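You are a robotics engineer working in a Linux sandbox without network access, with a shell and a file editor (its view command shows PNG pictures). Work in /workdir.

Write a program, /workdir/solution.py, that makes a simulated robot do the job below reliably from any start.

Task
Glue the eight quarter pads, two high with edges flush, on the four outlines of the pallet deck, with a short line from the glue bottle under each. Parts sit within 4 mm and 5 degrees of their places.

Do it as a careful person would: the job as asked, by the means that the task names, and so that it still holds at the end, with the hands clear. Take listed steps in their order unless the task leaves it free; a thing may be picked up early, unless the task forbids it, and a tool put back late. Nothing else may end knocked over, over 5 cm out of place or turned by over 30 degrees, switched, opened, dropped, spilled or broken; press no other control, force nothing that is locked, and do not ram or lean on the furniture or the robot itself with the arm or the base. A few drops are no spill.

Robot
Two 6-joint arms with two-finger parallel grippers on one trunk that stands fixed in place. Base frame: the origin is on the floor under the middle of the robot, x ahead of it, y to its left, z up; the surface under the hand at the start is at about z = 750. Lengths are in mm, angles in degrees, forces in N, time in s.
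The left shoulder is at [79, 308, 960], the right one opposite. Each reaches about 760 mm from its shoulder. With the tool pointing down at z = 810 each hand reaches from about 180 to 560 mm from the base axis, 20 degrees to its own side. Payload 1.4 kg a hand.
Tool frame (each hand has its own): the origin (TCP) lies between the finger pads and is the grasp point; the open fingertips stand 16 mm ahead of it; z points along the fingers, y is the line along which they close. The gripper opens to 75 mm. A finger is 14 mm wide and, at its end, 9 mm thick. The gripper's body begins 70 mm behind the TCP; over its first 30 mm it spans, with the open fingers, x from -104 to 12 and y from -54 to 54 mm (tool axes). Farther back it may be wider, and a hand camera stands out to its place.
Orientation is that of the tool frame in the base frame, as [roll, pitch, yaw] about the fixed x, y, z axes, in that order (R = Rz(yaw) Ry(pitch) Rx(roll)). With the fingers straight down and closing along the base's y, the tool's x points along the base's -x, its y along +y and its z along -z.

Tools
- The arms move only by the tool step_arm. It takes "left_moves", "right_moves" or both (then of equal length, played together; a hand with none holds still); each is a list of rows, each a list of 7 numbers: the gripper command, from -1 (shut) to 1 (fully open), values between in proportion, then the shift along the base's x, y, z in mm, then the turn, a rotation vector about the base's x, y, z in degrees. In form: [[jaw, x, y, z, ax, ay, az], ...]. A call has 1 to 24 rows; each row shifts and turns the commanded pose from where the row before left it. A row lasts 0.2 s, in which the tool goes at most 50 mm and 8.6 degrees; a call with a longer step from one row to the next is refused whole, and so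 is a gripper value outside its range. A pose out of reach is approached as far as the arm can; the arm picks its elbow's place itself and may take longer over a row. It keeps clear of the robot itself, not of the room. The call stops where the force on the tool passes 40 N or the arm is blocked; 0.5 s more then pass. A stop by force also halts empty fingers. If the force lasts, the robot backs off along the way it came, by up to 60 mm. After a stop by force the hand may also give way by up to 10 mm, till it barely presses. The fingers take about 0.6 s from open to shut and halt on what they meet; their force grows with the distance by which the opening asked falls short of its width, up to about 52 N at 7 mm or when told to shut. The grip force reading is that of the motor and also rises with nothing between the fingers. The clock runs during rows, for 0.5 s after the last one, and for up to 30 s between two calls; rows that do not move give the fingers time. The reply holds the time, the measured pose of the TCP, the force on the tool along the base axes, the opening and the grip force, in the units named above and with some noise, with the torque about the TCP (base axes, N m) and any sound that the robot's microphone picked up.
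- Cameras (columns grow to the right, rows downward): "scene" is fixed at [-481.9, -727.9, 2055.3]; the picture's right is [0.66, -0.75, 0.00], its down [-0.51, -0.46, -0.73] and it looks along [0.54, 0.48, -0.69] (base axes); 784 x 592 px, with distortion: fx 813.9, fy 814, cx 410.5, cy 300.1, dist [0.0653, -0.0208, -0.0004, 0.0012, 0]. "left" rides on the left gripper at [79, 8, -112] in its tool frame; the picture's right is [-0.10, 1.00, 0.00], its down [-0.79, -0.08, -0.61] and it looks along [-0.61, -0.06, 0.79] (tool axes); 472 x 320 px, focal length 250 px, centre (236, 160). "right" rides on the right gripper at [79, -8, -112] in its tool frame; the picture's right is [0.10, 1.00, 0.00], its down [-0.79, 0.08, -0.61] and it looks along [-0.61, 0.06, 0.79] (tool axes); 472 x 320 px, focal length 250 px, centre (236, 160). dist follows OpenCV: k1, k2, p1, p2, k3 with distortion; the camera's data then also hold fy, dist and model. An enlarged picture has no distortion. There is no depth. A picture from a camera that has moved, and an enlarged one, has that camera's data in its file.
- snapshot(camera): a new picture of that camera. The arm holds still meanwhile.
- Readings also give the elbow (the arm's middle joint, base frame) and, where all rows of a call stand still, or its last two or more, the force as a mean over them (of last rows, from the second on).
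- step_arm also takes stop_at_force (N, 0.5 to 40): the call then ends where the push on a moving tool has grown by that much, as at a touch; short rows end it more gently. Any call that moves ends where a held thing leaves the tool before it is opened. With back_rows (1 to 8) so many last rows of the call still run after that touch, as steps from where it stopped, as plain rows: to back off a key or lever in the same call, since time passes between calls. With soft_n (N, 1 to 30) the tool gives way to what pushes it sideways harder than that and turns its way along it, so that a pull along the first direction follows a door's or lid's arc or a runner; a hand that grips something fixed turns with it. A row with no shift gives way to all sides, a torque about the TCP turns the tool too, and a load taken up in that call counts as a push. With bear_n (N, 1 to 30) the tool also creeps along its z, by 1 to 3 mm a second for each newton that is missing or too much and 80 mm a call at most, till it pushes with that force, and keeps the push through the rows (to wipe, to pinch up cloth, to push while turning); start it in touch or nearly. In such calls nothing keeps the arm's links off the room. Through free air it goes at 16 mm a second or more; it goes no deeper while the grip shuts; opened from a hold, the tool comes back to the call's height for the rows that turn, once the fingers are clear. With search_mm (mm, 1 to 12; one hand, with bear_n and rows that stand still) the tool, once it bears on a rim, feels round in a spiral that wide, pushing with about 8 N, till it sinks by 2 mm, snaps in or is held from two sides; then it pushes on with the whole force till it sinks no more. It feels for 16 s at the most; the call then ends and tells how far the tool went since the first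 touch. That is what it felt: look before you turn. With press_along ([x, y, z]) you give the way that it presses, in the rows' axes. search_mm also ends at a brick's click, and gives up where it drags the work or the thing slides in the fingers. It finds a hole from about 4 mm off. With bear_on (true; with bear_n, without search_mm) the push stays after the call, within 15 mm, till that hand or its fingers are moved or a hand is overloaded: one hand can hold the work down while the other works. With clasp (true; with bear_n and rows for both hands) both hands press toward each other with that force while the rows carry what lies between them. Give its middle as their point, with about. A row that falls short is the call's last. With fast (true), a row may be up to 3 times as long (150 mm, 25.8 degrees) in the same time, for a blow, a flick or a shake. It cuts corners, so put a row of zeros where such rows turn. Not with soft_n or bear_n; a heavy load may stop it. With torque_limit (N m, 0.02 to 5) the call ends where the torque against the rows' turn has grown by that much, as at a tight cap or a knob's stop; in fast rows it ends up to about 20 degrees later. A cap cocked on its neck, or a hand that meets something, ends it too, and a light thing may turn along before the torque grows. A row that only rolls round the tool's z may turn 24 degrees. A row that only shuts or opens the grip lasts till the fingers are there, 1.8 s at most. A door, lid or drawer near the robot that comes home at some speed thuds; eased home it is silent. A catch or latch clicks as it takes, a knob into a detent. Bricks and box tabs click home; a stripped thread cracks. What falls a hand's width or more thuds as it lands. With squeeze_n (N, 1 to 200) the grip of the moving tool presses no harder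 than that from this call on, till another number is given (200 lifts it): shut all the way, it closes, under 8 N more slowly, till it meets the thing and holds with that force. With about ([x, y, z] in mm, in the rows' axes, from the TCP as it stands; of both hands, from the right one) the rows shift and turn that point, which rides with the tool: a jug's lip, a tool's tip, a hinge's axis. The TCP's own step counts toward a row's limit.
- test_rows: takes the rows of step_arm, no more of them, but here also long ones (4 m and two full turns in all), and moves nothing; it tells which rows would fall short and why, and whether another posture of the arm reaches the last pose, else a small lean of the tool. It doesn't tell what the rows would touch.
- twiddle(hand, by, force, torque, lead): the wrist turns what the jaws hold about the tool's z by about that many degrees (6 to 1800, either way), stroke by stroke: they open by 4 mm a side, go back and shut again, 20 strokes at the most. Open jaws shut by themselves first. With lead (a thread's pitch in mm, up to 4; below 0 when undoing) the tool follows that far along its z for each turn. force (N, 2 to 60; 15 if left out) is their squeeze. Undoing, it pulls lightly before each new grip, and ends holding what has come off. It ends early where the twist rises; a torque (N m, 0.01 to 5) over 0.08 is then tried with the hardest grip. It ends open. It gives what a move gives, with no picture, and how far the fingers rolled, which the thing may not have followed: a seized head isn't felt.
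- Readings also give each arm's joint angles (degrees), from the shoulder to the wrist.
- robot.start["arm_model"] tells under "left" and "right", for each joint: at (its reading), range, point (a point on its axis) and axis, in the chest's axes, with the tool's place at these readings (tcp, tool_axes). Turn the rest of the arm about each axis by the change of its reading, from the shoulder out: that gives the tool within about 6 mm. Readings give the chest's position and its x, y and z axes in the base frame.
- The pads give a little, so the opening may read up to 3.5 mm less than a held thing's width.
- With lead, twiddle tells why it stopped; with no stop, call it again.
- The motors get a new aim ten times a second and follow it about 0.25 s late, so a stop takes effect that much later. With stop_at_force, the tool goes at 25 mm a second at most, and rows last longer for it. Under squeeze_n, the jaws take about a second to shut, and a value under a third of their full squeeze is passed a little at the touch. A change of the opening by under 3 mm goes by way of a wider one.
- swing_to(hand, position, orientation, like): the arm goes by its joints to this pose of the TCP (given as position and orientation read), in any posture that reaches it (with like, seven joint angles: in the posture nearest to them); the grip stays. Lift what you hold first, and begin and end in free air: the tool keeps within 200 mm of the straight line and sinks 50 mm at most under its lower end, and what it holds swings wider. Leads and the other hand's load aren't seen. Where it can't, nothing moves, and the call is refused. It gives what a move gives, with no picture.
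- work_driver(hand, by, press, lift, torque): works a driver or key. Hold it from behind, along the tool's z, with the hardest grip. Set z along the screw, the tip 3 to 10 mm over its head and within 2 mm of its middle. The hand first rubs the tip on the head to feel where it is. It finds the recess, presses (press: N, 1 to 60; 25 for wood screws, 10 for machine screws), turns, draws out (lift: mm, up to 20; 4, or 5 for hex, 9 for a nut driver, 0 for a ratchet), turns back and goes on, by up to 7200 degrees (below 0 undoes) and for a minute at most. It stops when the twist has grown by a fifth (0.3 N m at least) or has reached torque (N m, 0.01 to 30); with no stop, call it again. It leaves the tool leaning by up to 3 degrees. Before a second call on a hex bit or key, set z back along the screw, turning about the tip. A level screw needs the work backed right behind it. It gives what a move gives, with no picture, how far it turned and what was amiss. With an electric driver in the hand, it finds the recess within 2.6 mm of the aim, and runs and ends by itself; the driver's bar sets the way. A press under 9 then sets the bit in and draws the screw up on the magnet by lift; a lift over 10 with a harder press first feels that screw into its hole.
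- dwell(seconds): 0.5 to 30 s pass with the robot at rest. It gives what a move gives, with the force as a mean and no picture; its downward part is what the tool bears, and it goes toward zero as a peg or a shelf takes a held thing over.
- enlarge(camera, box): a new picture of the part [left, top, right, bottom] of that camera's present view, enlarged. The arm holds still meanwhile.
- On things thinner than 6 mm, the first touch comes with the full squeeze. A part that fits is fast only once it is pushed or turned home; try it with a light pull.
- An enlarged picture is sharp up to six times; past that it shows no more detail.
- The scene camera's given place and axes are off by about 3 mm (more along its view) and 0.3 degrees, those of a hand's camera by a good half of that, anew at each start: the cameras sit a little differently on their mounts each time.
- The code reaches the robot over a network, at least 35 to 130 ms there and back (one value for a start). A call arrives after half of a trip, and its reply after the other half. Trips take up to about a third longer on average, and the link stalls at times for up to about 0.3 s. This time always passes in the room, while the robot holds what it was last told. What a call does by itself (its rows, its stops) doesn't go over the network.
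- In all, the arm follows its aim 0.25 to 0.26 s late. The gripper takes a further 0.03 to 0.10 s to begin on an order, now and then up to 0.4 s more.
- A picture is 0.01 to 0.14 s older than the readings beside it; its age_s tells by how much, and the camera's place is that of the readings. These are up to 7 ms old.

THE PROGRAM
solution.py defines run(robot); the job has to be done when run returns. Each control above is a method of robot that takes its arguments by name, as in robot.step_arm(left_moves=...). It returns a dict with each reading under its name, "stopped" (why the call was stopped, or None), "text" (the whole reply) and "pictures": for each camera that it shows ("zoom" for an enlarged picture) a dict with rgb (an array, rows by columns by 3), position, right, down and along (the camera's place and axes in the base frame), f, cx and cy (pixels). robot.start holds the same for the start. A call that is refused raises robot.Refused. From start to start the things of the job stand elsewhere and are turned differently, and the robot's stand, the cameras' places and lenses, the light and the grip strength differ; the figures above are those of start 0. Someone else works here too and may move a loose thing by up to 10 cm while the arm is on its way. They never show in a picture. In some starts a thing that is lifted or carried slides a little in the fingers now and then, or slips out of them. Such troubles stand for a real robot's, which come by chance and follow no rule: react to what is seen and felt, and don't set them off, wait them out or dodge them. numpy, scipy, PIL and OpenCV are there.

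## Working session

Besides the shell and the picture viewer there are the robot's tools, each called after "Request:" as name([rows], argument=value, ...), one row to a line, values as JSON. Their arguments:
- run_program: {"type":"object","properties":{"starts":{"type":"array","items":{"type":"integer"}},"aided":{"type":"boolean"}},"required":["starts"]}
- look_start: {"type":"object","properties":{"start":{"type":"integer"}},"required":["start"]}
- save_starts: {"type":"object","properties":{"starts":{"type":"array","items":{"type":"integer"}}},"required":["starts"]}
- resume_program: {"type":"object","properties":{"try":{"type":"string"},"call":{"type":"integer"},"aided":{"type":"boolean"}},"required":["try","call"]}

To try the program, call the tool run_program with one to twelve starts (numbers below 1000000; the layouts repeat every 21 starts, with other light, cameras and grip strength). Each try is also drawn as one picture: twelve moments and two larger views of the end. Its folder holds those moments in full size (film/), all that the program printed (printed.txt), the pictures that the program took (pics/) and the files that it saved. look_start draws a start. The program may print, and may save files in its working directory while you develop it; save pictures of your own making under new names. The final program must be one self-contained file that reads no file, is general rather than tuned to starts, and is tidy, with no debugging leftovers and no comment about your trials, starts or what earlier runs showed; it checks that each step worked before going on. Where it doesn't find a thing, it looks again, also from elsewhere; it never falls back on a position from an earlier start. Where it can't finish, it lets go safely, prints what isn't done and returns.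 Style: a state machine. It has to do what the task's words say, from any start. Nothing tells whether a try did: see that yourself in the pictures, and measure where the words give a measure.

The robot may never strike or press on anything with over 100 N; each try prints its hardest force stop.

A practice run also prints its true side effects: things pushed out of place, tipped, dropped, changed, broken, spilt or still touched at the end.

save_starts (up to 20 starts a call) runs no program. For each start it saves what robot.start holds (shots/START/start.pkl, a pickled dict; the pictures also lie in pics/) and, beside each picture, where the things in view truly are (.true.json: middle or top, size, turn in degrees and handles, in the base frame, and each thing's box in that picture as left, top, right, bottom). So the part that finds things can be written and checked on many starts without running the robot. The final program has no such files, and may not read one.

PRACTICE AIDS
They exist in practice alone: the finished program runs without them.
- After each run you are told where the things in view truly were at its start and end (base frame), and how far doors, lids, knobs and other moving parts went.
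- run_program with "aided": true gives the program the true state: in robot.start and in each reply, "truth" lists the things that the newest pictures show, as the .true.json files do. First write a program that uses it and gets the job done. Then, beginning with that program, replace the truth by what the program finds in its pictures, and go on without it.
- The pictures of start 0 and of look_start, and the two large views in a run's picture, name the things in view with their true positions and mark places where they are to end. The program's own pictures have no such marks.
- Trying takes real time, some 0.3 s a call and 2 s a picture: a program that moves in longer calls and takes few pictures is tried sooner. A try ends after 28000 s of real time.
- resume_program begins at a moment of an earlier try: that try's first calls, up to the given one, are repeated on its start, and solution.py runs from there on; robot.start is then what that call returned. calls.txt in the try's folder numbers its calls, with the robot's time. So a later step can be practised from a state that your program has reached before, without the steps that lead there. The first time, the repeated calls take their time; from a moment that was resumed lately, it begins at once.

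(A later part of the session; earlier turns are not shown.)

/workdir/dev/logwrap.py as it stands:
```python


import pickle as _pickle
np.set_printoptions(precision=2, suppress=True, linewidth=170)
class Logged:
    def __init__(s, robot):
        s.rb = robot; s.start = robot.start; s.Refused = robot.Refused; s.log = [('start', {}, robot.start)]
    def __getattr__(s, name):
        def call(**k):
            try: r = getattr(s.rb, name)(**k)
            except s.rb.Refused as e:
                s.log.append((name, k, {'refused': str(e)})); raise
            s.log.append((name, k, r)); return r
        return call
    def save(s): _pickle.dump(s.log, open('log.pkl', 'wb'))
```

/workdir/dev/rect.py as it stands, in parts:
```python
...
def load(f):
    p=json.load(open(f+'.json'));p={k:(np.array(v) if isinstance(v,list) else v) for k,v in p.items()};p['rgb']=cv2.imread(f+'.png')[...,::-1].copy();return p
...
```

```bash
cd /workdir; cat src/50_job.py
```

```text
# --------------------------------------------------------------------------------------- the job

WET = 210.0          # seconds for which a line of glue is trusted to be wet
SETTING = 7.0        # seconds for which a laid pad is held still
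LOW_HOVER = 9.0
LOOKOUTS = ((-290, -30), (-290, 190), (-70, 210), (290, 200), (290, -30))    # in the deck's frame
MOST_STEPS, MOST_TROUBLES, MOST_SURVEYS = 220, 25, 3


class Job:
    """The state machine. Each state is a method that returns the next state, or None at the end."""

    def __init__(self, robot):
        self.arms = [Arm(robot, "left"), Arm(robot, "right")]
        self.arm = self.arms[0]      # the one at work
        self.bench = None
        self.sightings = []
        self.postures = {}           # while calibrating: the joint angles each arm has looked from
        self.task = None             # the Move, Pull or Gluing under way
        self.holding = None          # "pad" or "bottle"
        self.in_hand = None          # the held thing's pose in the tool frame
        self.picked_at = None        # the tool's pose above the place where the held pad lay
        self.lookouts_used = []
        self.surveys = 0
        self.state = self.find_deck

    def run(self):
        troubles = 0
        for _ in range(MOST_STEPS):
            try:
                self.state = self.state()
            except Trouble as trouble:
                print(f"{self.state.__name__}: {trouble}")
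                troubles += 1
                self.state = self.recover if troubles < MOST_TROUBLES else None
            if self.state is None:
                break
        self.withdraw()

    # -- helpers

    @property
    def now(self):
        return max(arm.reply["time_s"] for arm in self.arms)

    def airways(self):
        return self.bench.airways(self.holding != "bottle") if self.bench else [SHELF, ground(930.0)]

    def park(self, arm):
        if norm(arm.pose[:3, 3] - arm.rest[:3, 3]) > 40:
            arm.travel(arm.rest, self.airways())

    def use(self, arm):
        """Put an arm to work, with the other one out of its way."""
        for other in self.arms:
            if other is not arm:
                self.park(other)
        self.arm = arm
        return arm

    def look_at(self, target, arms=None, spans=(270, 330, 400, 480), afresh=False):
        """A picture of a place by the handiest arm; `afresh`, from where none was taken yet."""
        choices = []
        for arm in arms or self.bench.arms:
            poses, joints, cost = self.bench.viewpoints(arm, target, spans)
            cost = cost + 0.06 * norm(joints - arm.q, axis=1) + 8 * (arm is not self.arm)
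            for used in self.lookouts_used if afresh else ():
                cost += 40 * np.exp(-norm(step_between(poses, used[None]) * [1, 1, 1, 2, 2, 2], axis=1) / 90)
            choices += [(c, arm, pose) for c, pose in zip(cost, poses)]
        if not choices:
            raise Trouble("no place to look from")
        _, arm, pose = min(choices, key=lambda choice: choice[0])
        self.lookouts_used.append(pose)
        self.use(arm).travel(pose, self.airways())
        return arm.look()

    def add_sighting(self, view, guesses):
        """Calibrate with one more picture of the bare deck; returns its pose, or None if it isn't seen."""
        for guess in guesses:
            fit = fit_deck(view, guess)
            if fit:
                seen = inv(view.camera) @ fit.pose
                self.sightings.append(Sighting(self.arm, view.reading, self.arm.rising, seen, inv(fit.information)))
                return calibrate(self.arms, self.sightings, self.bench.deck if self.bench else levelled(fit.pose, DECK_TOP))
        return None

    def take_hold(self, thing, pose):
        """Shut the fingers on a pad or the bottle, which is at that pose."""
        arm = self.arm
        width, squeeze = (2 * PAD[Y], 30.0) if thing == "pad" else (2 * BOTTLE_RADIUS, 200.0)
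        arm.grip(0.0, squeeze)
        if not width - 5 < arm.opening < width + 2.5:
            raise Trouble(f"the fingers shut to {arm.opening:.0f} mm, not on the {thing}")
        self.holding = thing
        self.set_in_hand(inv(arm.pose) @ pose)

    def set_in_hand(self, pose):
        self.in_hand = pose
        self.arm.load = held(PAD_BALLS, pose, 0.2, (0, 0, 0)) if self.holding == "pad" else held(BOTTLE_BALLS, pose, 1.7, (0, 0, 80))

    def look_at_hold(self):
        view = self.arm.look()
        if self.arm.opening < 35:
            raise Trouble(f"the {self.holding} has left the fingers")
        return view

    def gauge_bottle(self):
        """Measure how the bottle sits in the fingers; returns whether that is still a good hold."""
        view = self.look_at_hold()
        fit = fit_held_bottle(view, view.tool @ self.in_hand)
        if not fit:
            raise Trouble("can't make out the bottle in the fingers")
        self.set_in_hand(inv(view.tool) @ fit.pose)
        slid = step_between(self.task.grip, inv(self.in_hand))
        return norm(slid[:3]) < 11 and norm(slid[3:]) < 8

    def held_shape(self, view):
        return shape_of(Solid(view.tool @ self.in_hand, PAD + 1))

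    def tool_for(self, pose):
        """The tool's pose that puts the held thing at that pose."""
        return pose @ inv(self.in_hand)

    def let_go(self, opening):
        self.holding = self.in_hand = self.arm.load = None
        self.arm.grip(opening)
        if self.arm.opening < opening - 6:
            raise Trouble("the fingers don't open")

    def is_wet(self, spot):
        return self.now - spot.glued_at < WET

    # -- states: getting to know the bench

    def find_deck(self):
        for bearing, tilt, arm in product((-25.0, 25.0, -65.0), (-2.0, -22.0), self.arms):
            pose = arm.motors.stand @ turn(Z, bearing * arm.side) @ shift(290.0, 0.0, 130.0) @ pointing(tilt)
            self.use(arm).travel(pose, self.airways())
            view = arm.look()
            deck = self.add_sighting(view, deck_candidates(view))
            if deck is not None:
                self.bench = Bench(deck, [arm for arm in self.arms if apart(arm.motors.stand, deck) < 670])
                return self.calibrate
        print("The pallet deck is nowhere to be seen.")
        return None

    def calibrate(self):
        bench = self.bench
        for arm in sorted(bench.arms, key=lambda arm: arm is not self.arm):
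            poses, joints, _ = bench.viewpoints(arm, bench.deck, (310, 350, 400))
            tried = self.postures.setdefault(arm, [arm.q])
            while len(poses) and sum(s.arm is arm for s in self.sightings) < 7 and len(tried) < 12:
                best = np.min([norm((joints - q) * [1, 1, 1, 1, 1, 0.5], axis=1) for q in tried], 0).argmax()
                tried.append(joints[best])
                self.use(arm).travel(poses[best], self.airways())
                view = arm.look()
                deck = self.add_sighting(view, [bench.deck, *deck_candidates(view)[:1]])
                bench.deck = bench.deck if deck is None else deck
        arms = [arm for arm in bench.arms if sum(s.arm is arm for s in self.sightings) >= 3]
        self.postures = {}
        if not arms:
            self.bench, self.sightings = None, []
            raise Trouble("the deck was seen too seldom")
        self.bench = Bench(bench.deck, arms)
        return self.survey

    def survey(self):
        bench = self.bench
        self.surveys += 1
        targets = [bench.frame @ shift(x, y, 2 * PAD[Z]) for x, y in LOOKOUTS]
        if bench.bottle is None:
            targets.insert(0, bench.frame @ shift(0.0, 130.0, 100.0))
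        while targets and not self.all_found():
            view = self.look_at(targets.pop(0), spans=(330, 400, 480), afresh=self.surveys > 1)
            if bench.bottle is None:
                fit = find_bottle(view, bench.deck)
                bench.bottle = fit and shift(*fit.pose[:2, 3], HOLDER_FLOOR)
            bench.note(view)
            targets.sort(key=lambda target: apart(target, self.arm.pose))
        for pad in [pad for pad in bench.loose if pad not in bench.sure_pads()]:
            bench.note(self.look_at(raised(pad.pose, PAD[Z]), afresh=True))
        bench.loose = bench.sure_pads()
        return self.plan

    def all_found(self):
        return self.bench.bottle is not None and len(self.bench.sure_pads()) >= len(self.bench.openings())

    # -- states: choosing what to do

    def plan(self):
        bench = self.bench
        if not bench.openings():
            return None
        if not self.all_found() and self.surveys < MOST_SURVEYS:
            return self.survey
        self.task = bench.next_task(sorted(filter(self.is_wet, bench.spots), key=lambda spot: spot.glued_at))
        return {Move: self.pick, Pull: self.pull, Gluing: self.take_bottle}.get(type(self.task))

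    # -- states: the pads

    def pull(self):
        bench, pad = self.bench, self.task.pad
        bench.note(self.look_at(raised(pad.pose, PAD[Z]), [self.task.arm]))
        pull = bench.pull(pad) if pad in bench.loose else None
        if not pull:
            pad.failures += 1
            return self.plan
        arm, before = self.use(pull.arm), pad.pose
        arm.jaw = 0.0
        arm.travel(raised(pull.start, 30.0), self.airways())
        arm.settle(raised(pull.start, 30.0), 2.0)
        press = dict(push=(0, 0, -pull.force), at=(0, 0, FINGERTIP))
        arm.line(pull.start, speed=8.0, **press)
        arm.line(pull.end, speed=6.0, **press)
        arm.line(pull.end @ shift(z=-10.0) if pull.force else pull.end, raised(pull.end, 40.0))
        arm.jaw = OPEN
        pad.pose, pad.seen_from = pull.result, np.inf
        bench.note(self.look_at(raised(pad.pose, PAD[Z]), [arm]))
        if pad in bench.loose and apart(pad.pose, before) < 5:
            pad.failures += 1
        return self.plan

    def pick(self):
        bench, move = self.bench, self.task
        arm, pad, start = self.use(move.arm), move.pad, move.start
        arm.jaw = PAD_OPENING
        arm.travel(raised(start @ move.grip, PICK_HOVER), self.airways())
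        view = arm.look()
        fit = fit_pad(view, start, reaches=(20, 12, 8, 5, 3, 2.5))
        bench.note(view)
        if not fit or apart(fit.pose, start) > 15:
            pad.hits, pad.seen_from = (pad.hits, pad.seen_from) if fit else (0, np.inf)
            return self.plan
        if pad not in bench.loose:
            bench.loose.append(pad)
        pad.pose = start = levelled(fit.pose, fit.pose[Z, 3])
        goal = start @ move.grip
        pad.failures += 1
        if not np.isfinite(arm.effort(goal[None], PAD_OPENING - 4, bench.solids(but=pad))[0]):
            return self.plan
        arm.line(raised(goal, 32.0))
        arm.settle(raised(goal, 32.0), 3.0)
        arm.line(goal, speed=12.0)
        if arm.pose[Z, 3] > goal[Z, 3] + 8:
            raise Trouble("the fingers don't get down beside the pad")
        arm.settle(goal, 3.0)
        self.take_hold("pad", start)
        bench.loose.remove(pad)
        self.picked_at, self.surveys = raised(goal, PICK_HOVER), 0
        arm.line(self.picked_at)
        return self.gauge_pad

    def gauge_pad(self):
        """Measure how the pad sits in the fingers; its edges show best over the bare bench."""
        if apart(self.arm.pose, self.picked_at) > 20:
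            self.arm.travel(self.picked_at, self.airways())
        view = self.look_at_hold()
        fit = fit_held_pad(view, view.tool @ self.in_hand)
        if not fit:
            raise Trouble("can't make out the pad in the fingers")
        self.set_in_hand(inv(view.tool) @ fit.pose)
        return self.lay if self.task.spot else self.set_down

    def set_down(self):
        arm, bench, goal = self.arm, self.bench, self.task.goal
        arm.travel(raised(self.tool_for(goal), PICK_HOVER), self.airways())
        view = self.look_at_hold()
        bench.note(view, [self.held_shape(view)])
        if distance(apply(goal, rim(PAD, 20.0)[0]), bench.solids()).min() < 6:
            raise Trouble("the place for the pad is taken")
        fit = fit_held_pad(view, view.tool @ self.in_hand)
        if fit:
            self.set_in_hand(inv(view.tool) @ fit.pose)
        arm.line(raised(self.tool_for(goal), LOW_HOVER))
        arm.line(raised(self.tool_for(goal), -1.0), speed=5.0, push=(0, 0, -1))
        pad = Loose(levelled(arm.pose @ self.in_hand, goal[Z, 3]), 400.0, 2)
        self.let_go(PAD_OPENING)
        bench.loose.append(pad)
        arm.line(raised(arm.pose, PICK_HOVER))
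        bench.note(arm.look())
        return self.plan

    def lay(self):
        arm, bench, spot, goal = self.arm, self.bench, self.task.spot, self.task.goal
        level = np.array([1, 1, 0, 0, 0, 1])
        if spot.pads:
            goal = goal @ twist(0.5 * level * untwist(inv(goal) @ nearer_end(spot.pads[-1], goal)))
        deck, bias = bench.deck, np.zeros(6)

        def measure_error(tolerance):
            """How far the pad is from its place; None if it has slid in the fingers."""
            nonlocal deck
            for _ in range(2):
                view = self.look_at_hold()
                if pad_has_slid(view, view.tool @ self.in_hand, tolerance):
                    arm.line(raised(self.tool_for(deck @ goal), LAY_HOVER))
                    return None
                seen = bench.sight(view, spot, deck, [self.held_shape(view)])
                if seen is not None:
                    deck = seen
                    return untwist(inv(deck @ goal) @ view.tool @ self.in_hand)
                arm.wait(0.5)
            raise Trouble("the deck isn't where it was")

        def aim():
            return self.tool_for(deck @ goal @ twist(bias))

        arm.travel(raised(aim(), LAY_HOVER), self.airways())
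        if measure_error(2.0) is None:
            return self.gauge_pad
        for attempt in range(5):
            arm.line(arm.above(aim(), LOW_HOVER), speed=12.0)
            if measure_error(2.0 if attempt == 0 else 4.0) is None:
                return self.gauge_pad
            arm.touch_down(aim(), 2.0)
            error = measure_error(6.0)
            if error is None:
                return self.gauge_pad
            if norm(error[:2]) < 1.6 + 0.25 * attempt and abs(error[5]) < 2 and error[Z] < 2.5:
                break
            bias -= 0.4 * error * level
            arm.line(raised(arm.pose, LOW_HOVER + 10), speed=12.0)
        else:
            raise Trouble("the pad doesn't come down on its place")
        arm.wait(SETTING)
        spot.pads.append(goal @ twist(error * level))
        spot.glued_at, spot.strokes, spot.white = -np.inf, 0, 0
        self.let_go(PAD_OPENING)
        arm.line(raised(arm.pose, PICK_HOVER))
        bench.sight(arm.look(), spot, deck)
        return self.plan

    # -- states: the glue

    def take_bottle(self):
        bench, plan = self.bench, self.task
        arm, standoff = self.use(plan.arm), plan.grip @ shift(z=-BOTTLE_STANDOFF)
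        arm.jaw = OPEN
        arm.travel(plan.take @ standoff, self.airways())
        fit = fit_bottle(arm.look(), plan.take, reaches=(20, 12, 8, 5, 3, 2.5), share=0.6)
        if not fit:
            bench.bottle = None
            raise Trouble("the bottle isn't where it was")
        take = flat(*fit.pose[:2, 3], HOLDER_FLOOR, heading(plan.take[:3, X]))
        bench.bottle = take
        arm.line(take @ standoff, take @ plan.grip, speed=14.0)
        arm.settle(take @ plan.grip, 2.0)
        self.take_hold("bottle", take)
        arm.line(raised(arm.pose, BOTTLE_HOVER), speed=10.0)
        return self.draw_lines if self.gauge_bottle() else self.return_bottle

    def draw_lines(self):
        arm, plan = self.arm, self.task

        def tool(tip, height):
            pose = raised(tip, height) @ plan.grip
            return shift(*(raised(tip, height) - pose @ self.in_hand)[:3, 3]) @ pose

        for spot, start, end in plan.strokes:
            arm.travel(tool(start, GLUE_HOVER), self.airways())
            if not self.gauge_bottle():
                break
            arm.line(tool(start, 5.0), speed=10.0)
            arm.settle(tool(start, 5.0), 1.5)
            press = dict(push=(0, 0, -4.0), at=self.in_hand[:3, 3])
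            spot.strokes += 1
            spot.drawn_at = self.now
            arm.line(tool(start, -2.0), tool(end, -2.0), speed=3.5, **press)
            arm.line(tool(end, GLUE_HOVER), speed=10.0)
        return self.return_bottle

    def return_bottle(self):
        arm, home = self.arm, self.bench.bottle
        arm.travel(raised(self.tool_for(home), BOTTLE_HOVER), self.airways())
        self.gauge_bottle()
        arm.settle(raised(self.tool_for(home), BOTTLE_HOVER), 2.5)
        arm.line(raised(self.tool_for(home), 40.0), speed=10.0)
        arm.settle(raised(self.tool_for(home), 40.0), 2.0)
        arm.line(self.tool_for(home), speed=7.0, push=(0, 0, -1.5))
        if (arm.pose @ self.in_hand)[Z, 3] > HOLDER_FLOOR + 7:
            raise Trouble("the bottle doesn't go down into its holder")
        self.let_go(OPEN)
        arm.line(arm.pose @ shift(z=-BOTTLE_STANDOFF), speed=14.0)
        if not fit_bottle(arm.look(), home, (6, 6, 3, 3, 3, 0), (12, 8, 5, 3, 2.5), 0.6):
            self.bench.bottle = None
            raise Trouble("the bottle doesn't stand in its holder")
        return self.inspect_glue

    def inspect_glue(self):
        bench = self.bench
        unchecked = [spot for spot in bench.spots if spot.drawn_at]
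        for attempt in range(7):
            if unchecked:
                unchecked.append(unchecked.pop(0))
                view = self.look_at(bench.deck @ unchecked[0].surface(), afresh=attempt > 3)
                deck = bench.sight(view, unchecked[0], bench.deck)
                for spot in list(unchecked) if deck is not None else ():
                    mask = bench.clear_above(view, len(spot.pads))
                    if view.shows(apply(deck @ spot.surface(), rim((38, 18), 8.0)[0]), mask).all():
                        white = glue_on(view, deck @ spot.surface())
                        if (white - spot.white > 1).sum() >= 30:
                            spot.glued_at = spot.drawn_at
                        spot.white, spot.drawn_at = white, None
                        unchecked.remove(spot)
        return self.plan

    # -- states: after trouble, and at the end

    def recover(self):
        arm = self.arm
        arm.wait(0.5)
        if self.holding and arm.opening < 35:
            self.holding = self.in_hand = arm.load = None
        if not self.holding:
            arm.grip(max(arm.jaw, PAD_OPENING))
        if arm.pose[Z, 3] < 950:
            arm.line(raised(arm.pose, float(np.clip(900 - arm.pose[Z, 3], 10, 60))), speed=10.0)
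        if not self.bench or self.postures:
            return self.calibrate if self.bench else self.find_deck
        if self.holding == "bottle":
            return self.return_bottle
        if self.holding == "pad":
            self.task = self.bench.putting_aside(arm, inv(self.in_hand))
            return self.set_down if self.task else None
        return self.plan

    def withdraw(self):
        try:
            for arm in sorted(self.arms, key=lambda arm: arm is not self.arm):
                self.park(arm)
            self.arm.wait(15)
        except Trouble as trouble:
            print(f"withdraw: {trouble}")
        left = len(self.bench.openings()) if self.bench else 8
        print(f"Not done: {left} of the eight pads aren't glued on." if left else "All eight pads are glued on.")


def run(robot):
    Job(robot).run()
```

```bash
cd /workdir; cat dev/t_plan.py; cat dev/x_run.py; cat dev/build.sh build.sh 2>/dev/null; cat dev/util.py; cat dev/t3.py; cat dev/ed.py; ls dev runs; nproc
```

```text
from util import *
class RB: start=pickle.load(open('../shots/0/start.pkl','rb'))
def gname(g):
    k=np.abs(GRIPS-g).sum((1,2)).argmin();return f'{GRIP_TILT[k]:.0f}/{GRIP_BACK[k]:.0f}'
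for s in map(int,sys.argv[1:]) if sys.argv[1:] else range(21):
    D=layouts.deck(s);arms=[a for a in (Arm(RB,'left'),Arm(RB,'right')) if apart(a.chain.stand,D)<670]
    b=Bench(D,arms);b.bottle=D@shift(90,180,-5);b.loose=[Loose(p,100,3) for p in layouts.pads(s)];o=[];t0=time.process_time();wet=[];tm=0
    for it in range(40):
        if not b.openings(): break
        t=time.process_time();f=b.next_task(wet);tm=max(tm,time.process_time()-t);d='!' if b.daring>100 else ''
        if not f: o.append('STUCK'+str([p.pose[:2,3].round() for p in b.loose]));break
        if isinstance(f,Gluing): wet=[x[0] for x in f.strokes];o.append(f'{d}G{f.arm.hand[0]}{len(wet)}')
        elif isinstance(f,Pull):
            o.append(f'{d}{"P" if f.force else "H"}{f.arm.hand[0]}{f.pad.pose[:2,3].round().astype(int)}{apart(f.result,f.pad.pose):.0f}mm{abs(untwist(inv(f.result)@f.pad.pose)[5]):.0f}d');f.pad.pose=f.result
        elif f.spot: o.append(f'{d}{f.arm.hand[0]}{gname(f.grip)}:{f.cost:.0f}');f.spot.pads.append(f.goal);wet.remove(f.spot);b.loose.remove(f.pad)
        else: o.append(f'{d}F{f.arm.hand[0]}{f.pad.pose[:2,3].round().astype(int)}{gname(f.grip)}');f.pad.pose=f.goal
    print(s,' '.join(o),f'| {tm:.1f} {time.process_time()-t0:.0f}s',flush=True)
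import sys as _sys, time as _time, io as _io
_STATES="find_deck calibrate survey plan pull pick gauge_pad set_down lay check_pad take_bottle draw_lines return_bottle inspect_glue recover search right_pad".split()
_TR=[];_ST={};_OFF=[0]
def _trace(cls,name,show):
    f=getattr(cls,name)
    def g(*a,**k):
        r=f(*a,**k);show(r,*a,**k);return r
    g.__name__=name;setattr(cls,name,g)
def _say(*a): _TR.append(f'{_J.now:6.1f} #{len(_RB.log)-1} '+' '.join(str(x) for x in a))
class _P(_pickle.Pickler):
    def persistent_id(s,o):
        if o is _RB: return 'robot'
        if isinstance(o,type) and globals().get(o.__name__) is o: return o.__name__
        if isinstance(o,dict) and 'pictures' in o and 'text' in o: return None
class _U(_pickle.Unpickler):
    def persistent_load(s,n): return _RB if n=='robot' else globals()[n]
def _dump(job):
    keep=[a.reply for a in job.arms]
    for a in job.arms: a.reply={k:v for k,v in a.reply.items() if k!='pictures'}
    st=job.state;job.state=None;b=_io.BytesIO();_P(b).dump(job);job.state=st
    for a,r in zip(job.arms,keep): a.reply=r
    return b.getvalue()
def _gn(g):
    u=untwist(g@inv(pointing(0)));return f'tilt {-u[4]:.0f} back {-g[0,3]:.0f}'
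def _wrap(name):
    f=getattr(Job,name)
    def g(s):
        t=s.task
        _ST[len(_RB.log)-1]=(name,_dump(s))
        if name!='plan': _say('==',name,s.arm.hand if not t else t.arm.hand, *( [t.start[:2,3].round(),_gn(t.grip),'->',(s.bench.spots.index(t.spot) if t.spot else t.goal[:2,3].round()),round(t.cost)] if name=='pick' else [t.pad.pose[:2,3].round(),t.force,(t.end-t.start)[:3,3].round(),'expect',untwist(t.result).round()] if name=='pull' else []))
        n=len(t.spot.pads) if name=='lay' else 0
        try: r=f(s)
        except Trouble as e: _say('!! trouble',e);raise
        if name=='survey': _say('pads',[(*p.pose[:2,3].round().astype(int).tolist(),p.hits) for p in s.bench.loose],'bottle',s.bench.bottle is not None and s.bench.bottle[:2,3])
        if name=='calibrate': _say('deck',untwist(s.bench.deck),len(s.sightings))
        if name=='pull': _say('pulled',untwist(t.pad.pose).round(),t.pad in s.bench.loose)
        if name=='lay' and len(t.spot.pads)>n: _say('laid',s.bench.spots.index(t.spot),untwist(inv(t.spot.place)@nearer_end(t.spot.pads[-1],t.spot.place)))
        return r
    g.__name__=name;setattr(Job,name,g)
for _n in [n for n in _STATES if hasattr(Job,n)]: _wrap(_n)
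_trace(Job,'set_in_hand',lambda r,s,p:_say('  hand',untwist(s.in_hand@s.task.grip) if s.task and hasattr(s.task,'grip') else '',round(s.arm.opening,1),_LF[0] and (_LF[0].found,_LF[0].shown)))
def _sight(r,b,view,spot,*a,**k):
    e=''
    if r is not None and _J.holding=='pad': e=untwist(inv(r@_J.task.goal)@view.tool@_J.in_hand)
    _say('  sight',None if r is None else untwist(inv(b.deck@spot.place)@r@spot.place).round(1),_LF[0].found,_LF[0].shown,'err',e)
_LF=[None]
_trace(Bench,'sight',_sight)
_tk=track
def track(*a,**k):
    _LF[0]=_tk(*a,**k);return _LF[0]
_go=glue_on
def glue_on(*a):
    r=_go(*a);_say('  glue',(r>1).sum(),r.sum());return r
_hs=pad_has_slid
def pad_has_slid(*a):
    r=_hs(*a)
    if r: _say('  SLID',a[2])
    return r
_lk=Arm.look
_VS={}
def _look(s):
    v=_lk(s);_VS[len(_RB.log)-1]=dict(hand=s.hand,camera=v.camera,tool=v.tool,in_hand=_J.in_hand,holding=_J.holding,opening=s.opening,deck=_J.bench and _J.bench.deck,pads=_J.bench and [list(x.pads) for x in _J.bench.spots],bottle=_J.bench and _J.bench.bottle);return v
Arm.look=_look
def run(robot):
    global _J,_RB
    _RB=Logged(robot)
    if '_RESUME' in globals():
        import base64,zlib
        n,name,blob=_RESUME;_RB.log+=[('skip',{},{})]*n
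        _J=_U(_io.BytesIO(zlib.decompress(base64.b64decode(blob)))).load()
        _J.state=getattr(_J,name)
    else: _J=Job(_RB)
    try: (globals().get('main') or Job.run)(_J)
    finally:
        _RB.save();open('trace.txt','w').write('\n'.join(_TR)+'\n');_pickle.dump(_VS,open('views.pkl','wb'));_pickle.dump(_ST,open('states.pkl','wb'));print('cpu',round(_time.process_time()),'time',round(_J.now))
#!/bin/bash
# build.sh: job.py from the parts; build.sh X.py: solution.py = job + dev wrapper X; build.sh final: pure
cd /workdir; cat src/[0-9]*.py > dev/job.py
if [ "$1" = final ]; then cp dev/job.py solution.py
elif [ -n "$1" ]; then cat dev/job.py dev/logwrap.py dev/$1 > solution.py; fi
import pickle,time,sys,glob,numpy as np,cv2,layouts
sys.path.insert(0,'/workdir/tmp');from mont import mont
import job
from job import *
np.set_printoptions(precision=2,suppress=True,linewidth=170)
def log(run): return pickle.load(open(glob.glob(f'/workdir/runs/{run}*/log.pkl')[0],'rb'))
def snaps(L): return [(i,k['camera'],r['pictures'][k['camera']]) for i,(n,k,r) in enumerate(L) if n=='snapshot']
def bgr(p,t=''):
    im=np.clip(p['rgb'] if isinstance(p,dict) else p.rgb,0,255).astype(np.uint8)[...,::-1].copy();cv2.putText(im,str(t),(3,12),0,.45,(0,255,255));return im
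def show(ims,cols=3,sc=1):
    m=mont(ims,cols);cv2.imwrite('/workdir/tmp/m.png',cv2.resize(m,None,fx=sc,fy=sc,interpolation=cv2.INTER_AREA))
def dots(im,v,P,c=(0,255,0)):
    for u in v.pixels(P).reshape(-1,2): cv2.circle(im,(int(u[0]*16),int(u[1]*16)),8,c,-1,cv2.LINE_8,4)
class Fake:
    def __init__(s,L): s.start=L[0][2];s.L=L
    def snapshot(s,camera): return s.L[s.i][2]
def view_at(arm,L,i):
    arm.robot.i=i;arm.reply=[x[2] for x in L[:i] if 'time_s' in x[2]][-1];return arm.look()
def rpose(r,h):
    p=shift(*r[f'{h}_position']);p[:3,:3]=Rotation.from_euler('xyz',r[f'{h}_orientation'],degrees=True).as_matrix();return p
def joints(L,h):
    "per step_arm call of hand h: index, aims per row (joint), reading after"
    c=Chain(1 if h=='left' else -1);aim=rpose(L[0][2],h);out=[]
    for i,(n,k,r) in enumerate(L):
        if n=='step_arm' and f'{h}_moves' in k and 'text' in r:
            A=[]
            m=re.search(r'out of reach.*?row (\d+)',r['text'])
            for row in k[f'{h}_moves'][:int(m[1]) if m else 24]:
                t=twist([0,0,0,*row[4:]])@aim;t[:3,3]=aim[:3,3]+row[1:4];aim=t;A.append(aim)
            out.append((i,c.inverse(np.array(A)),c.inverse(rpose(r,h)),r))
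            if r['stopped']: aim=rpose(r,h)
    return out
def views(run): return pickle.load(open(glob.glob(f'/workdir/runs/{run}*/views.pkl')[0],'rb'))
def view_of(L,VS,i):
    d=VS[i];body=shape_of(block(np.eye(4),(-104,12),(-54,54),(-100,-70)))
    v=View(L[i][2]['pictures'][d['hand']],d['camera'],[apply(d['tool'],p) for p in (finger(-1,d['opening']),finger(1,d['opening']),body)]+[shape_of(SHELF)]);v.tool=d['tool'];v.d=d;return v
def plot(series,t='',w=600,h=120):
    im=np.full((h,w,3),255,np.uint8);lo=min(np.min(s) for s in series);hi=max(np.max(s) for s in series)+1e-6
    for s,c in zip(series,((200,0,0),(0,0,220),(0,150,0))):
        P=np.c_[np.linspace(4,w-4,len(s)),h-5-(np.array(s)-lo)/(hi-lo)*(h-10)].astype(np.int32);cv2.polylines(im,[P],False,c,1)
        for p in P: cv2.circle(im,tuple(map(int,p)),1,c,-1)
    cv2.putText(im,f'{t} {lo:.1f}..{hi:.1f}',(w//2-40,12),0,.42,(0,0,0));im[-1]=0;return im
from util import *
class RB: start=pickle.load(open('../shots/0/start.pkl','rb'))
ims=[]
for s in range(21):
    D=layouts.deck(s);arms=[a for a in (Arm(RB,'left'),Arm(RB,'right')) if apart(a.chain.stand,D)<670]
    b=Bench(D,arms);b.bottle=D@shift(90,180,-5);b.loose=[Loose(p,100,3) for p in layouts.pads(s)]
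    im=np.full((215,340,3),255,np.uint8)
    px=lambda P:np.round(np.c_[170-(P[:,1]-D[1,3])*.36,210-(P[:,0]-200)*.36]).astype(np.int32)
    box=lambda T,h:px(apply(T,[(h[0],h[1],0),(h[0],-h[1],0),(-h[0],-h[1],0),(-h[0],h[1],0)]))
    cv2.polylines(im,[box(D,(160,114))],True,(0,0,0))
    cv2.circle(im,tuple(px(b.bottle[None,:3,3])[0].tolist()),11,(0,0,0),-1)
    for a in arms:
        for r in (520,680): cv2.circle(im,tuple(px(a.chain.stand[None,:3,3])[0].tolist()),int(r*.36),(200,200,200))
    o=[]
    for p in b.loose:
        b.daring=CAREFUL;c=b.pick_costs(p.pose,p,0).min();b.daring=np.inf;d=b.pick_costs(p.pose,p,0).min()
        cv2.fillConvexPoly(im,box(p.pose,PAD),(0,160,0) if np.isfinite(c) else (0,170,230) if np.isfinite(d) else (0,0,220))
        if not np.isfinite(c):
            a=min(arms,key=lambda a:apart(a.chain.stand,p.pose));v=p.pose[:3,3]-a.chain.stand[:3,3]
            o.append(f'r{norm(v[:2]):.0f}/a{abs((heading(v)-heading(p.pose[:3,0])+90)%180-90):.0f}/{d:.0f}')
    print(s,*o)
    cv2.putText(im,str(s),(3,14),0,.5,(0,0,0));ims.append(im)
show(ims,4)
def sub(path,a,b):
    path='/workdir/'+path;s=open(path).read();assert a in s,(path,a);open(path,'w').write(s.replace(a,b,1))
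def between(path,a,b,new):
    "replace from the start of a up to (not including) b"
    path='/workdir/'+path;s=open(path).read();i=s.index(a);j=s.index(b,i+1) if b else len(s);open(path,'w').write(s[:i]+new+s[j:])
B,V,A,P,J=['src/'+n for n in ('10_base.py','20_vision.py','30_arm.py','40_plan.py','50_job.py')]
dev:
__pycache__
an1.pkl
an1.py
an2.py
an3.py
an4.py
an5.py
build.sh
cal.pkl
ed.py
job.py
layouts.py
lib0.py
logwrap.py
reach.py
rect.py
resume.py
t1.py
t2.py
t3.py
t_cal.py
t_deck0.py
t_det.py
t_det2.py
t_plan.py
t_sight.py
util.py
views.pkl
vis0.py
x_collect.py
x_far.py
x_look.py
x_probe.py
x_run.py
x_steps.py

runs:
002_start1
003_start1
004_start1
005_start1
005_start14
006_start1
007_start1
008_start1
009_start1
010_start1
011_start1
012_start1
013_start0
013_start17
013_start20
013_start9
014_start9
015_start1
016_start1
017_start1
018_start1
018_start2
018_start5
018_start6
019_start1
020_start15
020_start6
2
```

```bash
cd /workdir; cat dev/x_far.py; cat runs/020_start15/printed.txt | cut -c1-260; cat runs/020_start6/printed.txt | cut -c1-260; dev/build.sh; cd dev; python t3.py
```

```text
def _truth(near):
    T=[x for x in _RB.log[-1][2].get('truth',[]) if x['name']=='quarter pad']
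    if not T: return None
    x=min(T,key=lambda x:norm(np.array(x['centre'][:2])-near[:2,3]));return np.array([*x['centre'],x['yaw'],x['tilt']])
def see(j,pad,arm):
    v=j.look_at(raised(pad.pose,PAD[Z]),[arm]);t=_truth(pad.pose)
    f=fit_pad(v,flat(*(t[:2]+j.off),765,t[3]),reaches=(20,12,8,5,3,2.5))
    if f: pad.pose=levelled(f.pose,765)
    else: pad.pose=flat(*(t[:2]+j.off),765,t[3])
    out=pad.pose[:3,3]-arm.chain.stand[:3,3]
    if pad.pose[:3,Y]@out<0: pad.pose=pad.pose@ENDS[1]
    return t
def stroke(j,pad,arm,name,local,dz,tilt,jaw,move,force=0,spin=0,align=False):
    t0=see(j,pad,arm);P=pad.pose
    tip=apply(P,[(*local,PAD[Z]+dz)])[0];out=heading(P[:3,Y]) if align else heading(tip-arm.chain.stand[:3,3])
    a=flat(*tip,out)@pointing(tilt)@turn(Z,spin)@shift(z=-FINGERTIP)
    path=[P@flat(move[0]*u,move[1]*u,0,move[2]*u)@inv(P)@a for u in (.33,.66,1)]
    q=arm.chain.inverse(np.array([a,path[-1]]))
    if not np.isfinite(arm.effort(np.array([a,path[-1]]),jaw,j.bench.solids(but=pad)).max()): print(name,'infeasible',q.round());return
    arm.jaw=jaw;arm.travel(raised(a,32),j.airways());arm.settle(raised(a,32),2.5)
    pr=dict(push=(0,0,-force),at=(0,0,FINGERTIP))
    arm.line(a,speed=8,**pr);b=arm.pose;f0=arm.reply[arm.hand+'_force'];arm.look()
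    arm.line(*path,speed=6,**pr);c=arm.pose;f1=arm.reply[arm.hand+'_force'];arm.look();tm=_truth(P)
    arm.line(raised(arm.pose,40));arm.jaw=OPEN
    t1=see(j,pad,arm)
    d=t1-t0;tips=(c@shift(z=16))[:3,3]-(b@shift(z=16))[:3,3]
    print(name,'j3',q[:,2].round(),'start err',step_between(a,b)[:3].round(1),'tip went',(tips@P[:3,:3]).round(),round(step_between(b,c)[5]),'| pad went',(d[:3]@P[:3,:3]).round(),(d[3]+90)%180-90,'tilt',tm is not None and tm[4],t1[4],'F',f0,f1)
def rolled(j,pad,arm,th):
    t0=see(j,pad,arm);P=pad.pose;s=np.radians(th);vt=(17*np.sin(s)-45)*np.tan(s)-1.0
    best=None
    for e in (0,1):
        g=P@shift(0,0,2)@turn(X,th)@ENDS[e]@pointing(0);g=g@shift(z=vt+17*np.cos(s)-16)
        c=arm.effort(g[None],72,j.bench.solids(but=pad))[0]
        if best is None or c<best[0]: best=(c,g)
    c,g=best
    if not np.isfinite(c): print('roll',th,'infeasible');return
    arm.jaw=72;up=g@shift(z=-45);arm.travel(up,j.airways());arm.settle(up,2.5);arm.look();arm.line(g,speed=10);arm.settle(g,2.5);e=step_between(g,arm.pose);arm.look()
    arm.grip(0,30.);w=arm.opening;arm.look();t1=_truth(P)
    arm.line(g@shift(z=-50));arm.look();t2=_truth(P);arm.wait(4);arm.look();t3=_truth(P);w2=arm.opening
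    arm.line(raised(g,1),speed=8);arm.grip(72);arm.line(up);t4=see(j,pad,arm)
    print('roll',th,'j3',arm.chain.inverse(g)[2].round(),'err',e.round(1),'w',w,w2,t0,t1,t2,t3,t4)
def main(j):
    while j.state!=j.plan: j.state=j.state()
    b=j.bench;j.plan_mark=1;_ST[len(_RB.log)-1]=('plan',_dump(j));print('mark',len(_RB.log)-1)
    j.off=np.zeros(2)
    def near(p): return min(b.arms,key=lambda a:apart(a.chain.stand,p.pose))
    def ang(p): return abs((heading(p.pose[:3,3]-near(p).chain.stand[:3,3])-heading(p.pose[:3,0])+90)%180-90)
    cross=sorted([p for p in b.loose if ang(p)>50],key=lambda p:-apart(near(p).chain.stand,p.pose))
    print([(p.pose[:2,3].round(),round(ang(p))) for p in cross])
    def attempt(f,*a,**k):
        try: f(j,*a,**k)
        except Trouble as e: print('trouble',e);j.recover()
    p=cross[0];attempt(stroke,p,near(p),'hook48 mid',(0,26.5+26),-10,48,0,(0,-45,0))
    attempt(stroke,p,near(p),'drag2 in',(0,12),3,42,45,(0,-30,0),3,align=True)
    p=cross[1];attempt(stroke,p,near(p),'drag2 side',(0,0),3,42,45,(30,0,0),3,align=True)
    attempt(stroke,p,near(p),'drag2 twist',(0,0),3,42,55,(0,0,25),3,align=True)
    attempt(stroke,p,near(p),'drag1 in',(0,14),3,42,0,(0,-30,0),3)
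    attempt(stroke,p,near(p),'hook40 end',(36,26.5+24),-10,40,0,(0,-50,0))
    mid=[p for p in cross if 380<apart(near(p).chain.stand,p.pose)<545]
    for th,p in zip((10,15,18),mid*3): attempt(rolled,p,near(p),th)
mark 59
[(array([659., -89.]), 76), (array([606., 596.]), 64), (array([648., 386.]), 55), (array([ 498., -143.]), 65), (array([ 406., -108.]), 68), (array([ 318., -101.]), 69)]
hook48 mid infeasible [[21. 74. 44. 14. 90.  0.]
 [20. 61. 71.  1. 89. -0.]]
drag2 in j3 [53. 69.] start err [-7.4 -2.8  0.9] tip went [  0. -14.   4.] 1 | pad went [4. 7. 0.] 0.0 tilt 21.0 0.0 F [-4.7, -1.6, 6.0] [4.1, 1.5, 3.2]
drag2 side infeasible [[-33.  64.  56.  22.  70. -24.]
 [-30.  60.  65.  17.  72. -22.]]
drag2 twist infeasible [[-33.  64.  57.  22.  70. -24.]
 [-29.  60.  65.  13.  89.  -2.]]
drag1 in j3 [59. 72.] start err [ 0.7 -1.5  5.9] tip went [ -0. -20.   0.] -1 | pad went [-4. -8.  0.] -1.0 tilt 0.0 0.0 F [1.5, -0.4, 8.2] [7.4, 2.6, 1.0]
hook40 end j3 [45. 72.] start err [1.1 1.7 2.2] tip went [ -1. -41.   2.] 0 | pad went [ -0. -37.   0.] 0.0 tilt 0.0 0.0 F [-1.1, -0.9, 1.7] [9.8, 3.0, -0.8]
roll 10 j3 83.0 err [ 0.6 -0.7  3.1 -0.3 -0.1 -0. ] w 55.7 55.0 [ 489. -144.  765.  -95.    0.] [ 489. -144.  765.  -95.    0.] [ 478. -144.  803.  -96.    1.] [ 478. -144.  804.  -96.    1.] [ 490. -143.  765.  -95.    0.]
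trouble the right arm was stopped: stopped in row 7 (right hand): the force on the tool passed its limit at 40 N (the readings are from after the stop); the commanded pose is now the measured one
roll 18 j3 94.0 err [ 6.5  1.9  4.8  0.1 -1.5  0.1] w 57.5 56.6 [ 490. -143.  765.  -95.    0.] [ 482. -143.  765.  -95.    1.] [ 456. -144.  801.  -95.    2.] [ 456. -143.  801.  -95.    2.] [ 481. -142.  765.  -95.    0.]
cpu 17 time 254
mark 54
[(array([684., -18.]), 51), (array([ 643., -181.]), 53), (array([604., 454.]), 74), (array([504., 521.]), 73), (array([ 435., -129.]), 86), (array([419., 437.]), 68)]
hook48 mid infeasible [[22. 84. 26. 24. 90.  1.]
 [24. 79. 35. 19. 91.  2.]]
drag2 in infeasible [[ 29.  80.  26.  42. 116.  35.]
 [ 31.  80.  26.  43. 117.  37.]]
drag2 side j3 [64. 74.] start err [-4.4 -0.1  1.7] tip went [16.  3.  1.] 1 | pad went [9. 5. 0.] 0.0 tilt 0.0 0.0 F [1.2, 0.9, 6.7] [3.4, 2.7, 1.6]
drag2 twist j3 [65. 77.] start err [-8.3 -0.2  1.6] tip went [-4. 11. -0.] 24 | pad went [-4.  4.  0.] 1.0 tilt 0.0 0.0 F [-3.5, -1.8, 6.3] [3.4, 1.2, 2.6]
drag1 in j3 [71. 82.] start err [-5.9 -1.2  1.3] tip went [ -1. -16.   1.] -1 | pad went [-3. -6.  0.] -1.0 tilt 0.0 0.0 F [-1.0, 0.4, 6.4] [5.7, 0.3, 1.1]
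hook40 end j3 [64. 83.] start err [-2.3 -1.   0.6] tip went [ -4. -38.   6.] -1 | pad went [  2. -30.   0.] -7.0 tilt 0.0 0.0 F [-0.7, -0.9, 1.7] [5.3, 0.0, -0.3]
roll 10 j3 82.0 err [-1.3  0.5 -0.3  0.1  0.3  0. ] w 55.0 55.3 [498. 528. 765. -80.   0.] [495. 528. 765. -81.   0.] [488. 525. 812. -81.   0.] [488. 525. 813. -81.   0.] [497. 526. 765. -81.   0.]
roll 15 j3 113.0 err [ 1.5  0.6  0.8  0.1 -0.1 -0.3] w 56.1 56.1 [ 438. -122.  765.  -61.    0.] [ 439. -121.  765.  -61.    0.] [ 423. -128.  811.  -60.    0.] [ 423. -129.  811.  -60.    0.] [ 437. -122.  765.  -61.    0.]
roll 18 j3 128.0 err [ 0.1  1.5  0.5  0.   0.2 -0. ] w 55.8 55.8 [414. 444. 765. -90.   0.] [418. 444. 765. -90.   0.] [391. 439. 806. -90.   2.] [391. 439. 806. -90.   2.] [420. 442. 765. -90.   0.]
cpu 16 time 272
0 r662/a6/inf r574/a86/inf
1 r560/a84/inf r613/a66/inf
2
3 r612/a75/inf r663/a64/inf
4 r596/a42/inf r516/a61/inf
5 r693/a16/inf r580/a68/inf
6 r603/a54/inf r691/a52/inf r563/a74/inf
7 r549/a61/inf
8 r623/a57/inf
9
10 r596/a76/inf r640/a52/inf
11 r641/a73/inf
12 r610/a77/inf r716/a19/inf r640/a54/inf
13 r597/a70/inf
14 r580/a59/39
15 r619/a64/inf r627/a76/inf
16 r588/a65/inf r579/a74/inf
17 r702/a43/inf r546/a76/inf
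18 r725/a60/inf
19 r598/a49/inf r546/a89/inf
20 r541/a81/inf r689/a25/inf
```

View /workdir/tmp/m.png

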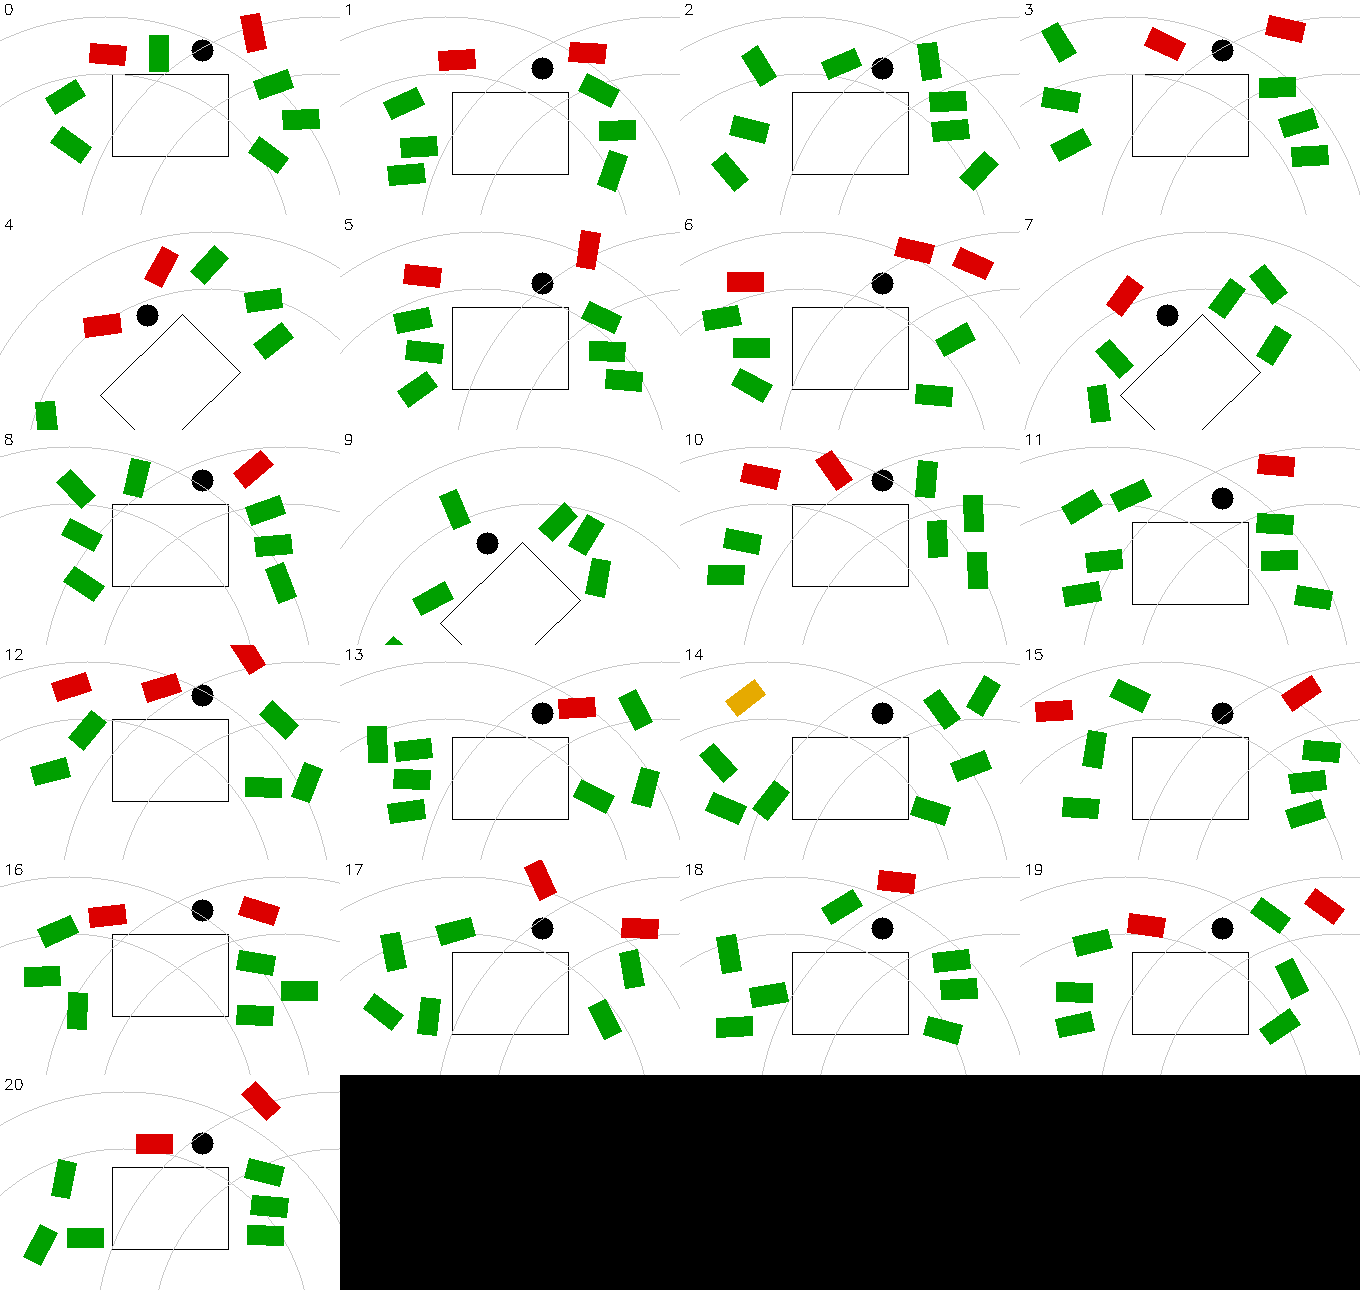

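```bash
cd /workdir; cat dev/layouts.py; ls shots | head -30; python - <<'E'
import json,glob
f=sorted(glob.glob('/workdir/shots/18/pics/*scene*.true.json'))[0]
d=json.load(open(f))
for x in (d if isinstance(d,list) else d.get('things',d)): print({k:v for k,v in x.items() if k!='box'})
E
```

```text
from lib0 import *
D={8:(465,20,-90),10:(465,70,-90),11:(415,70,-90),12:(465,70,-90),20:(415,170,-90)}
def deck(s):
    s%=21
    d=[] if s in D else [x for x in truth(s) if 'deck' in x['name']]
    x,y,a=D[s] if s in D else (*d[0]['centre'][:2],d[0]['yaw'])
    return T(rz(a),[x,y,773])
P20=[(339,-94,-92),(312,532,152),(420,-105,-95),(332,405,-90),(514,-92,-105),(594,214,90),(713,-81,-136),(495,466,169)]
def pads(s):
    if s%21==20: return [T(rz(a),[x,y,765]) for x,y,a in P20]
    return [T(rz(x['yaw']),x['centre']) for x in truth(s%21) if x['name']=='quarter pad']
0
1
10
11
12
13
14
15
16
17
18
19
2
3
4
5
6
7
8
9
{'name': 'quarter pad', 'centre': [312.0, -137.0, 765.0], 'size': [100.0, 53.0, 30.0], 'yaw': -106.0, 'tilt': 0, 'foot_top_z': [750.0, 780.0]}
{'name': 'quarter pad', 'centre': [321.0, 442.0, 765.0], 'size': [100.0, 53.0, 30.0], 'yaw': -88.0, 'tilt': 0, 'foot_top_z': [750.0, 780.0]}
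{'name': 'quarter pad', 'centre': [426.0, -181.0, 765.0], 'size': [100.0, 53.0, 30.0], 'yaw': -88.0, 'tilt': 0, 'foot_top_z': [750.0, 780.0]}
{'name': 'quarter pad', 'centre': [410.0, 347.0, 765.0], 'size': [100.0, 53.0, 30.0], 'yaw': -80.0, 'tilt': 0, 'foot_top_z': [750.0, 780.0]}
{'name': 'quarter pad', 'centre': [504.0, -161.0, 765.0], 'size': [100.0, 53.0, 30.0], 'yaw': -85.0, 'tilt': 0, 'foot_top_z': [750.0, 780.0]}
{'name': 'quarter pad', 'centre': [654.0, 143.0, 765.0], 'size': [100.0, 53.0, 30.0], 'yaw': 121.0, 'tilt': 0, 'foot_top_z': [750.0, 780.0]}
{'name': 'quarter pad', 'centre': [724.0, -8.0, 765.0], 'size': [100.0, 53.0, 30.0], 'yaw': -96.0, 'tilt': 0, 'foot_top_z': [750.0, 780.0]}
{'name': 'quarter pad', 'centre': [524.0, 458.0, 765.0], 'size': [100.0, 53.0, 30.0], 'yaw': 9.0, 'tilt': 0, 'foot_top_z': [750.0, 780.0]}
{'name': 'short wall', 'centre': [314.0, 655.0, 808.0], 'size': [123.0, 10.0, 100.0], 'yaw': -90.0, 'tilt': 0, 'foot_top_z': [758.0, 857.0]}
{'name': 'short wall', 'centre': [347.0, 655.0, 808.0], 'size': [123.0, 10.0, 100.0], 'yaw': -90.0, 'tilt': 0, 'foot_top_z': [758.0, 857.0]}
{'name': 'white divider', 'centre': [380.0, 655.0, 800.0], 'size': [196.0, 10.0, 85.0], 'yaw': -90.0, 'tilt': 0, 'foot_top_z': [758.0, 843.0]}
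{'name': 'long wall', 'centre': [413.0, 655.0, 808.0], 'size': [189.0, 10.0, 100.0], 'yaw': -90.0, 'tilt': 0, 'foot_top_z': [758.0, 857.0]}
{'name': 'long wall', 'centre': [446.0, 655.0, 808.0], 'size': [189.0, 10.0, 100.0], 'yaw': -90.0, 'tilt': 0, 'foot_top_z': [758.0, 857.0]}
{'name': 'corner post', 'centre': [545.0, 590.0, 821.0], 'size': [31.0, 31.0, 127.0], 'yaw': 180.0, 'tilt': 0, 'foot_top_z': [758.0, 885.0]}
{'name': 'foam-tipped glue bottle', 'centre': [595.0, 30.0, 839.0], 'size': [42.0, 42.0, 142.0], 'yaw': -90.0, 'tilt': 0, 'foot_top_z': [768.0, 910.0]}
{'name': 'pallet deck', 'centre': [415.0, 120.0, 765.0], 'size': [300.0, 200.0, 15.0], 'yaw': -90.0, 'tilt': 0, 'foot_top_z': [758.0, 773.0]}
```

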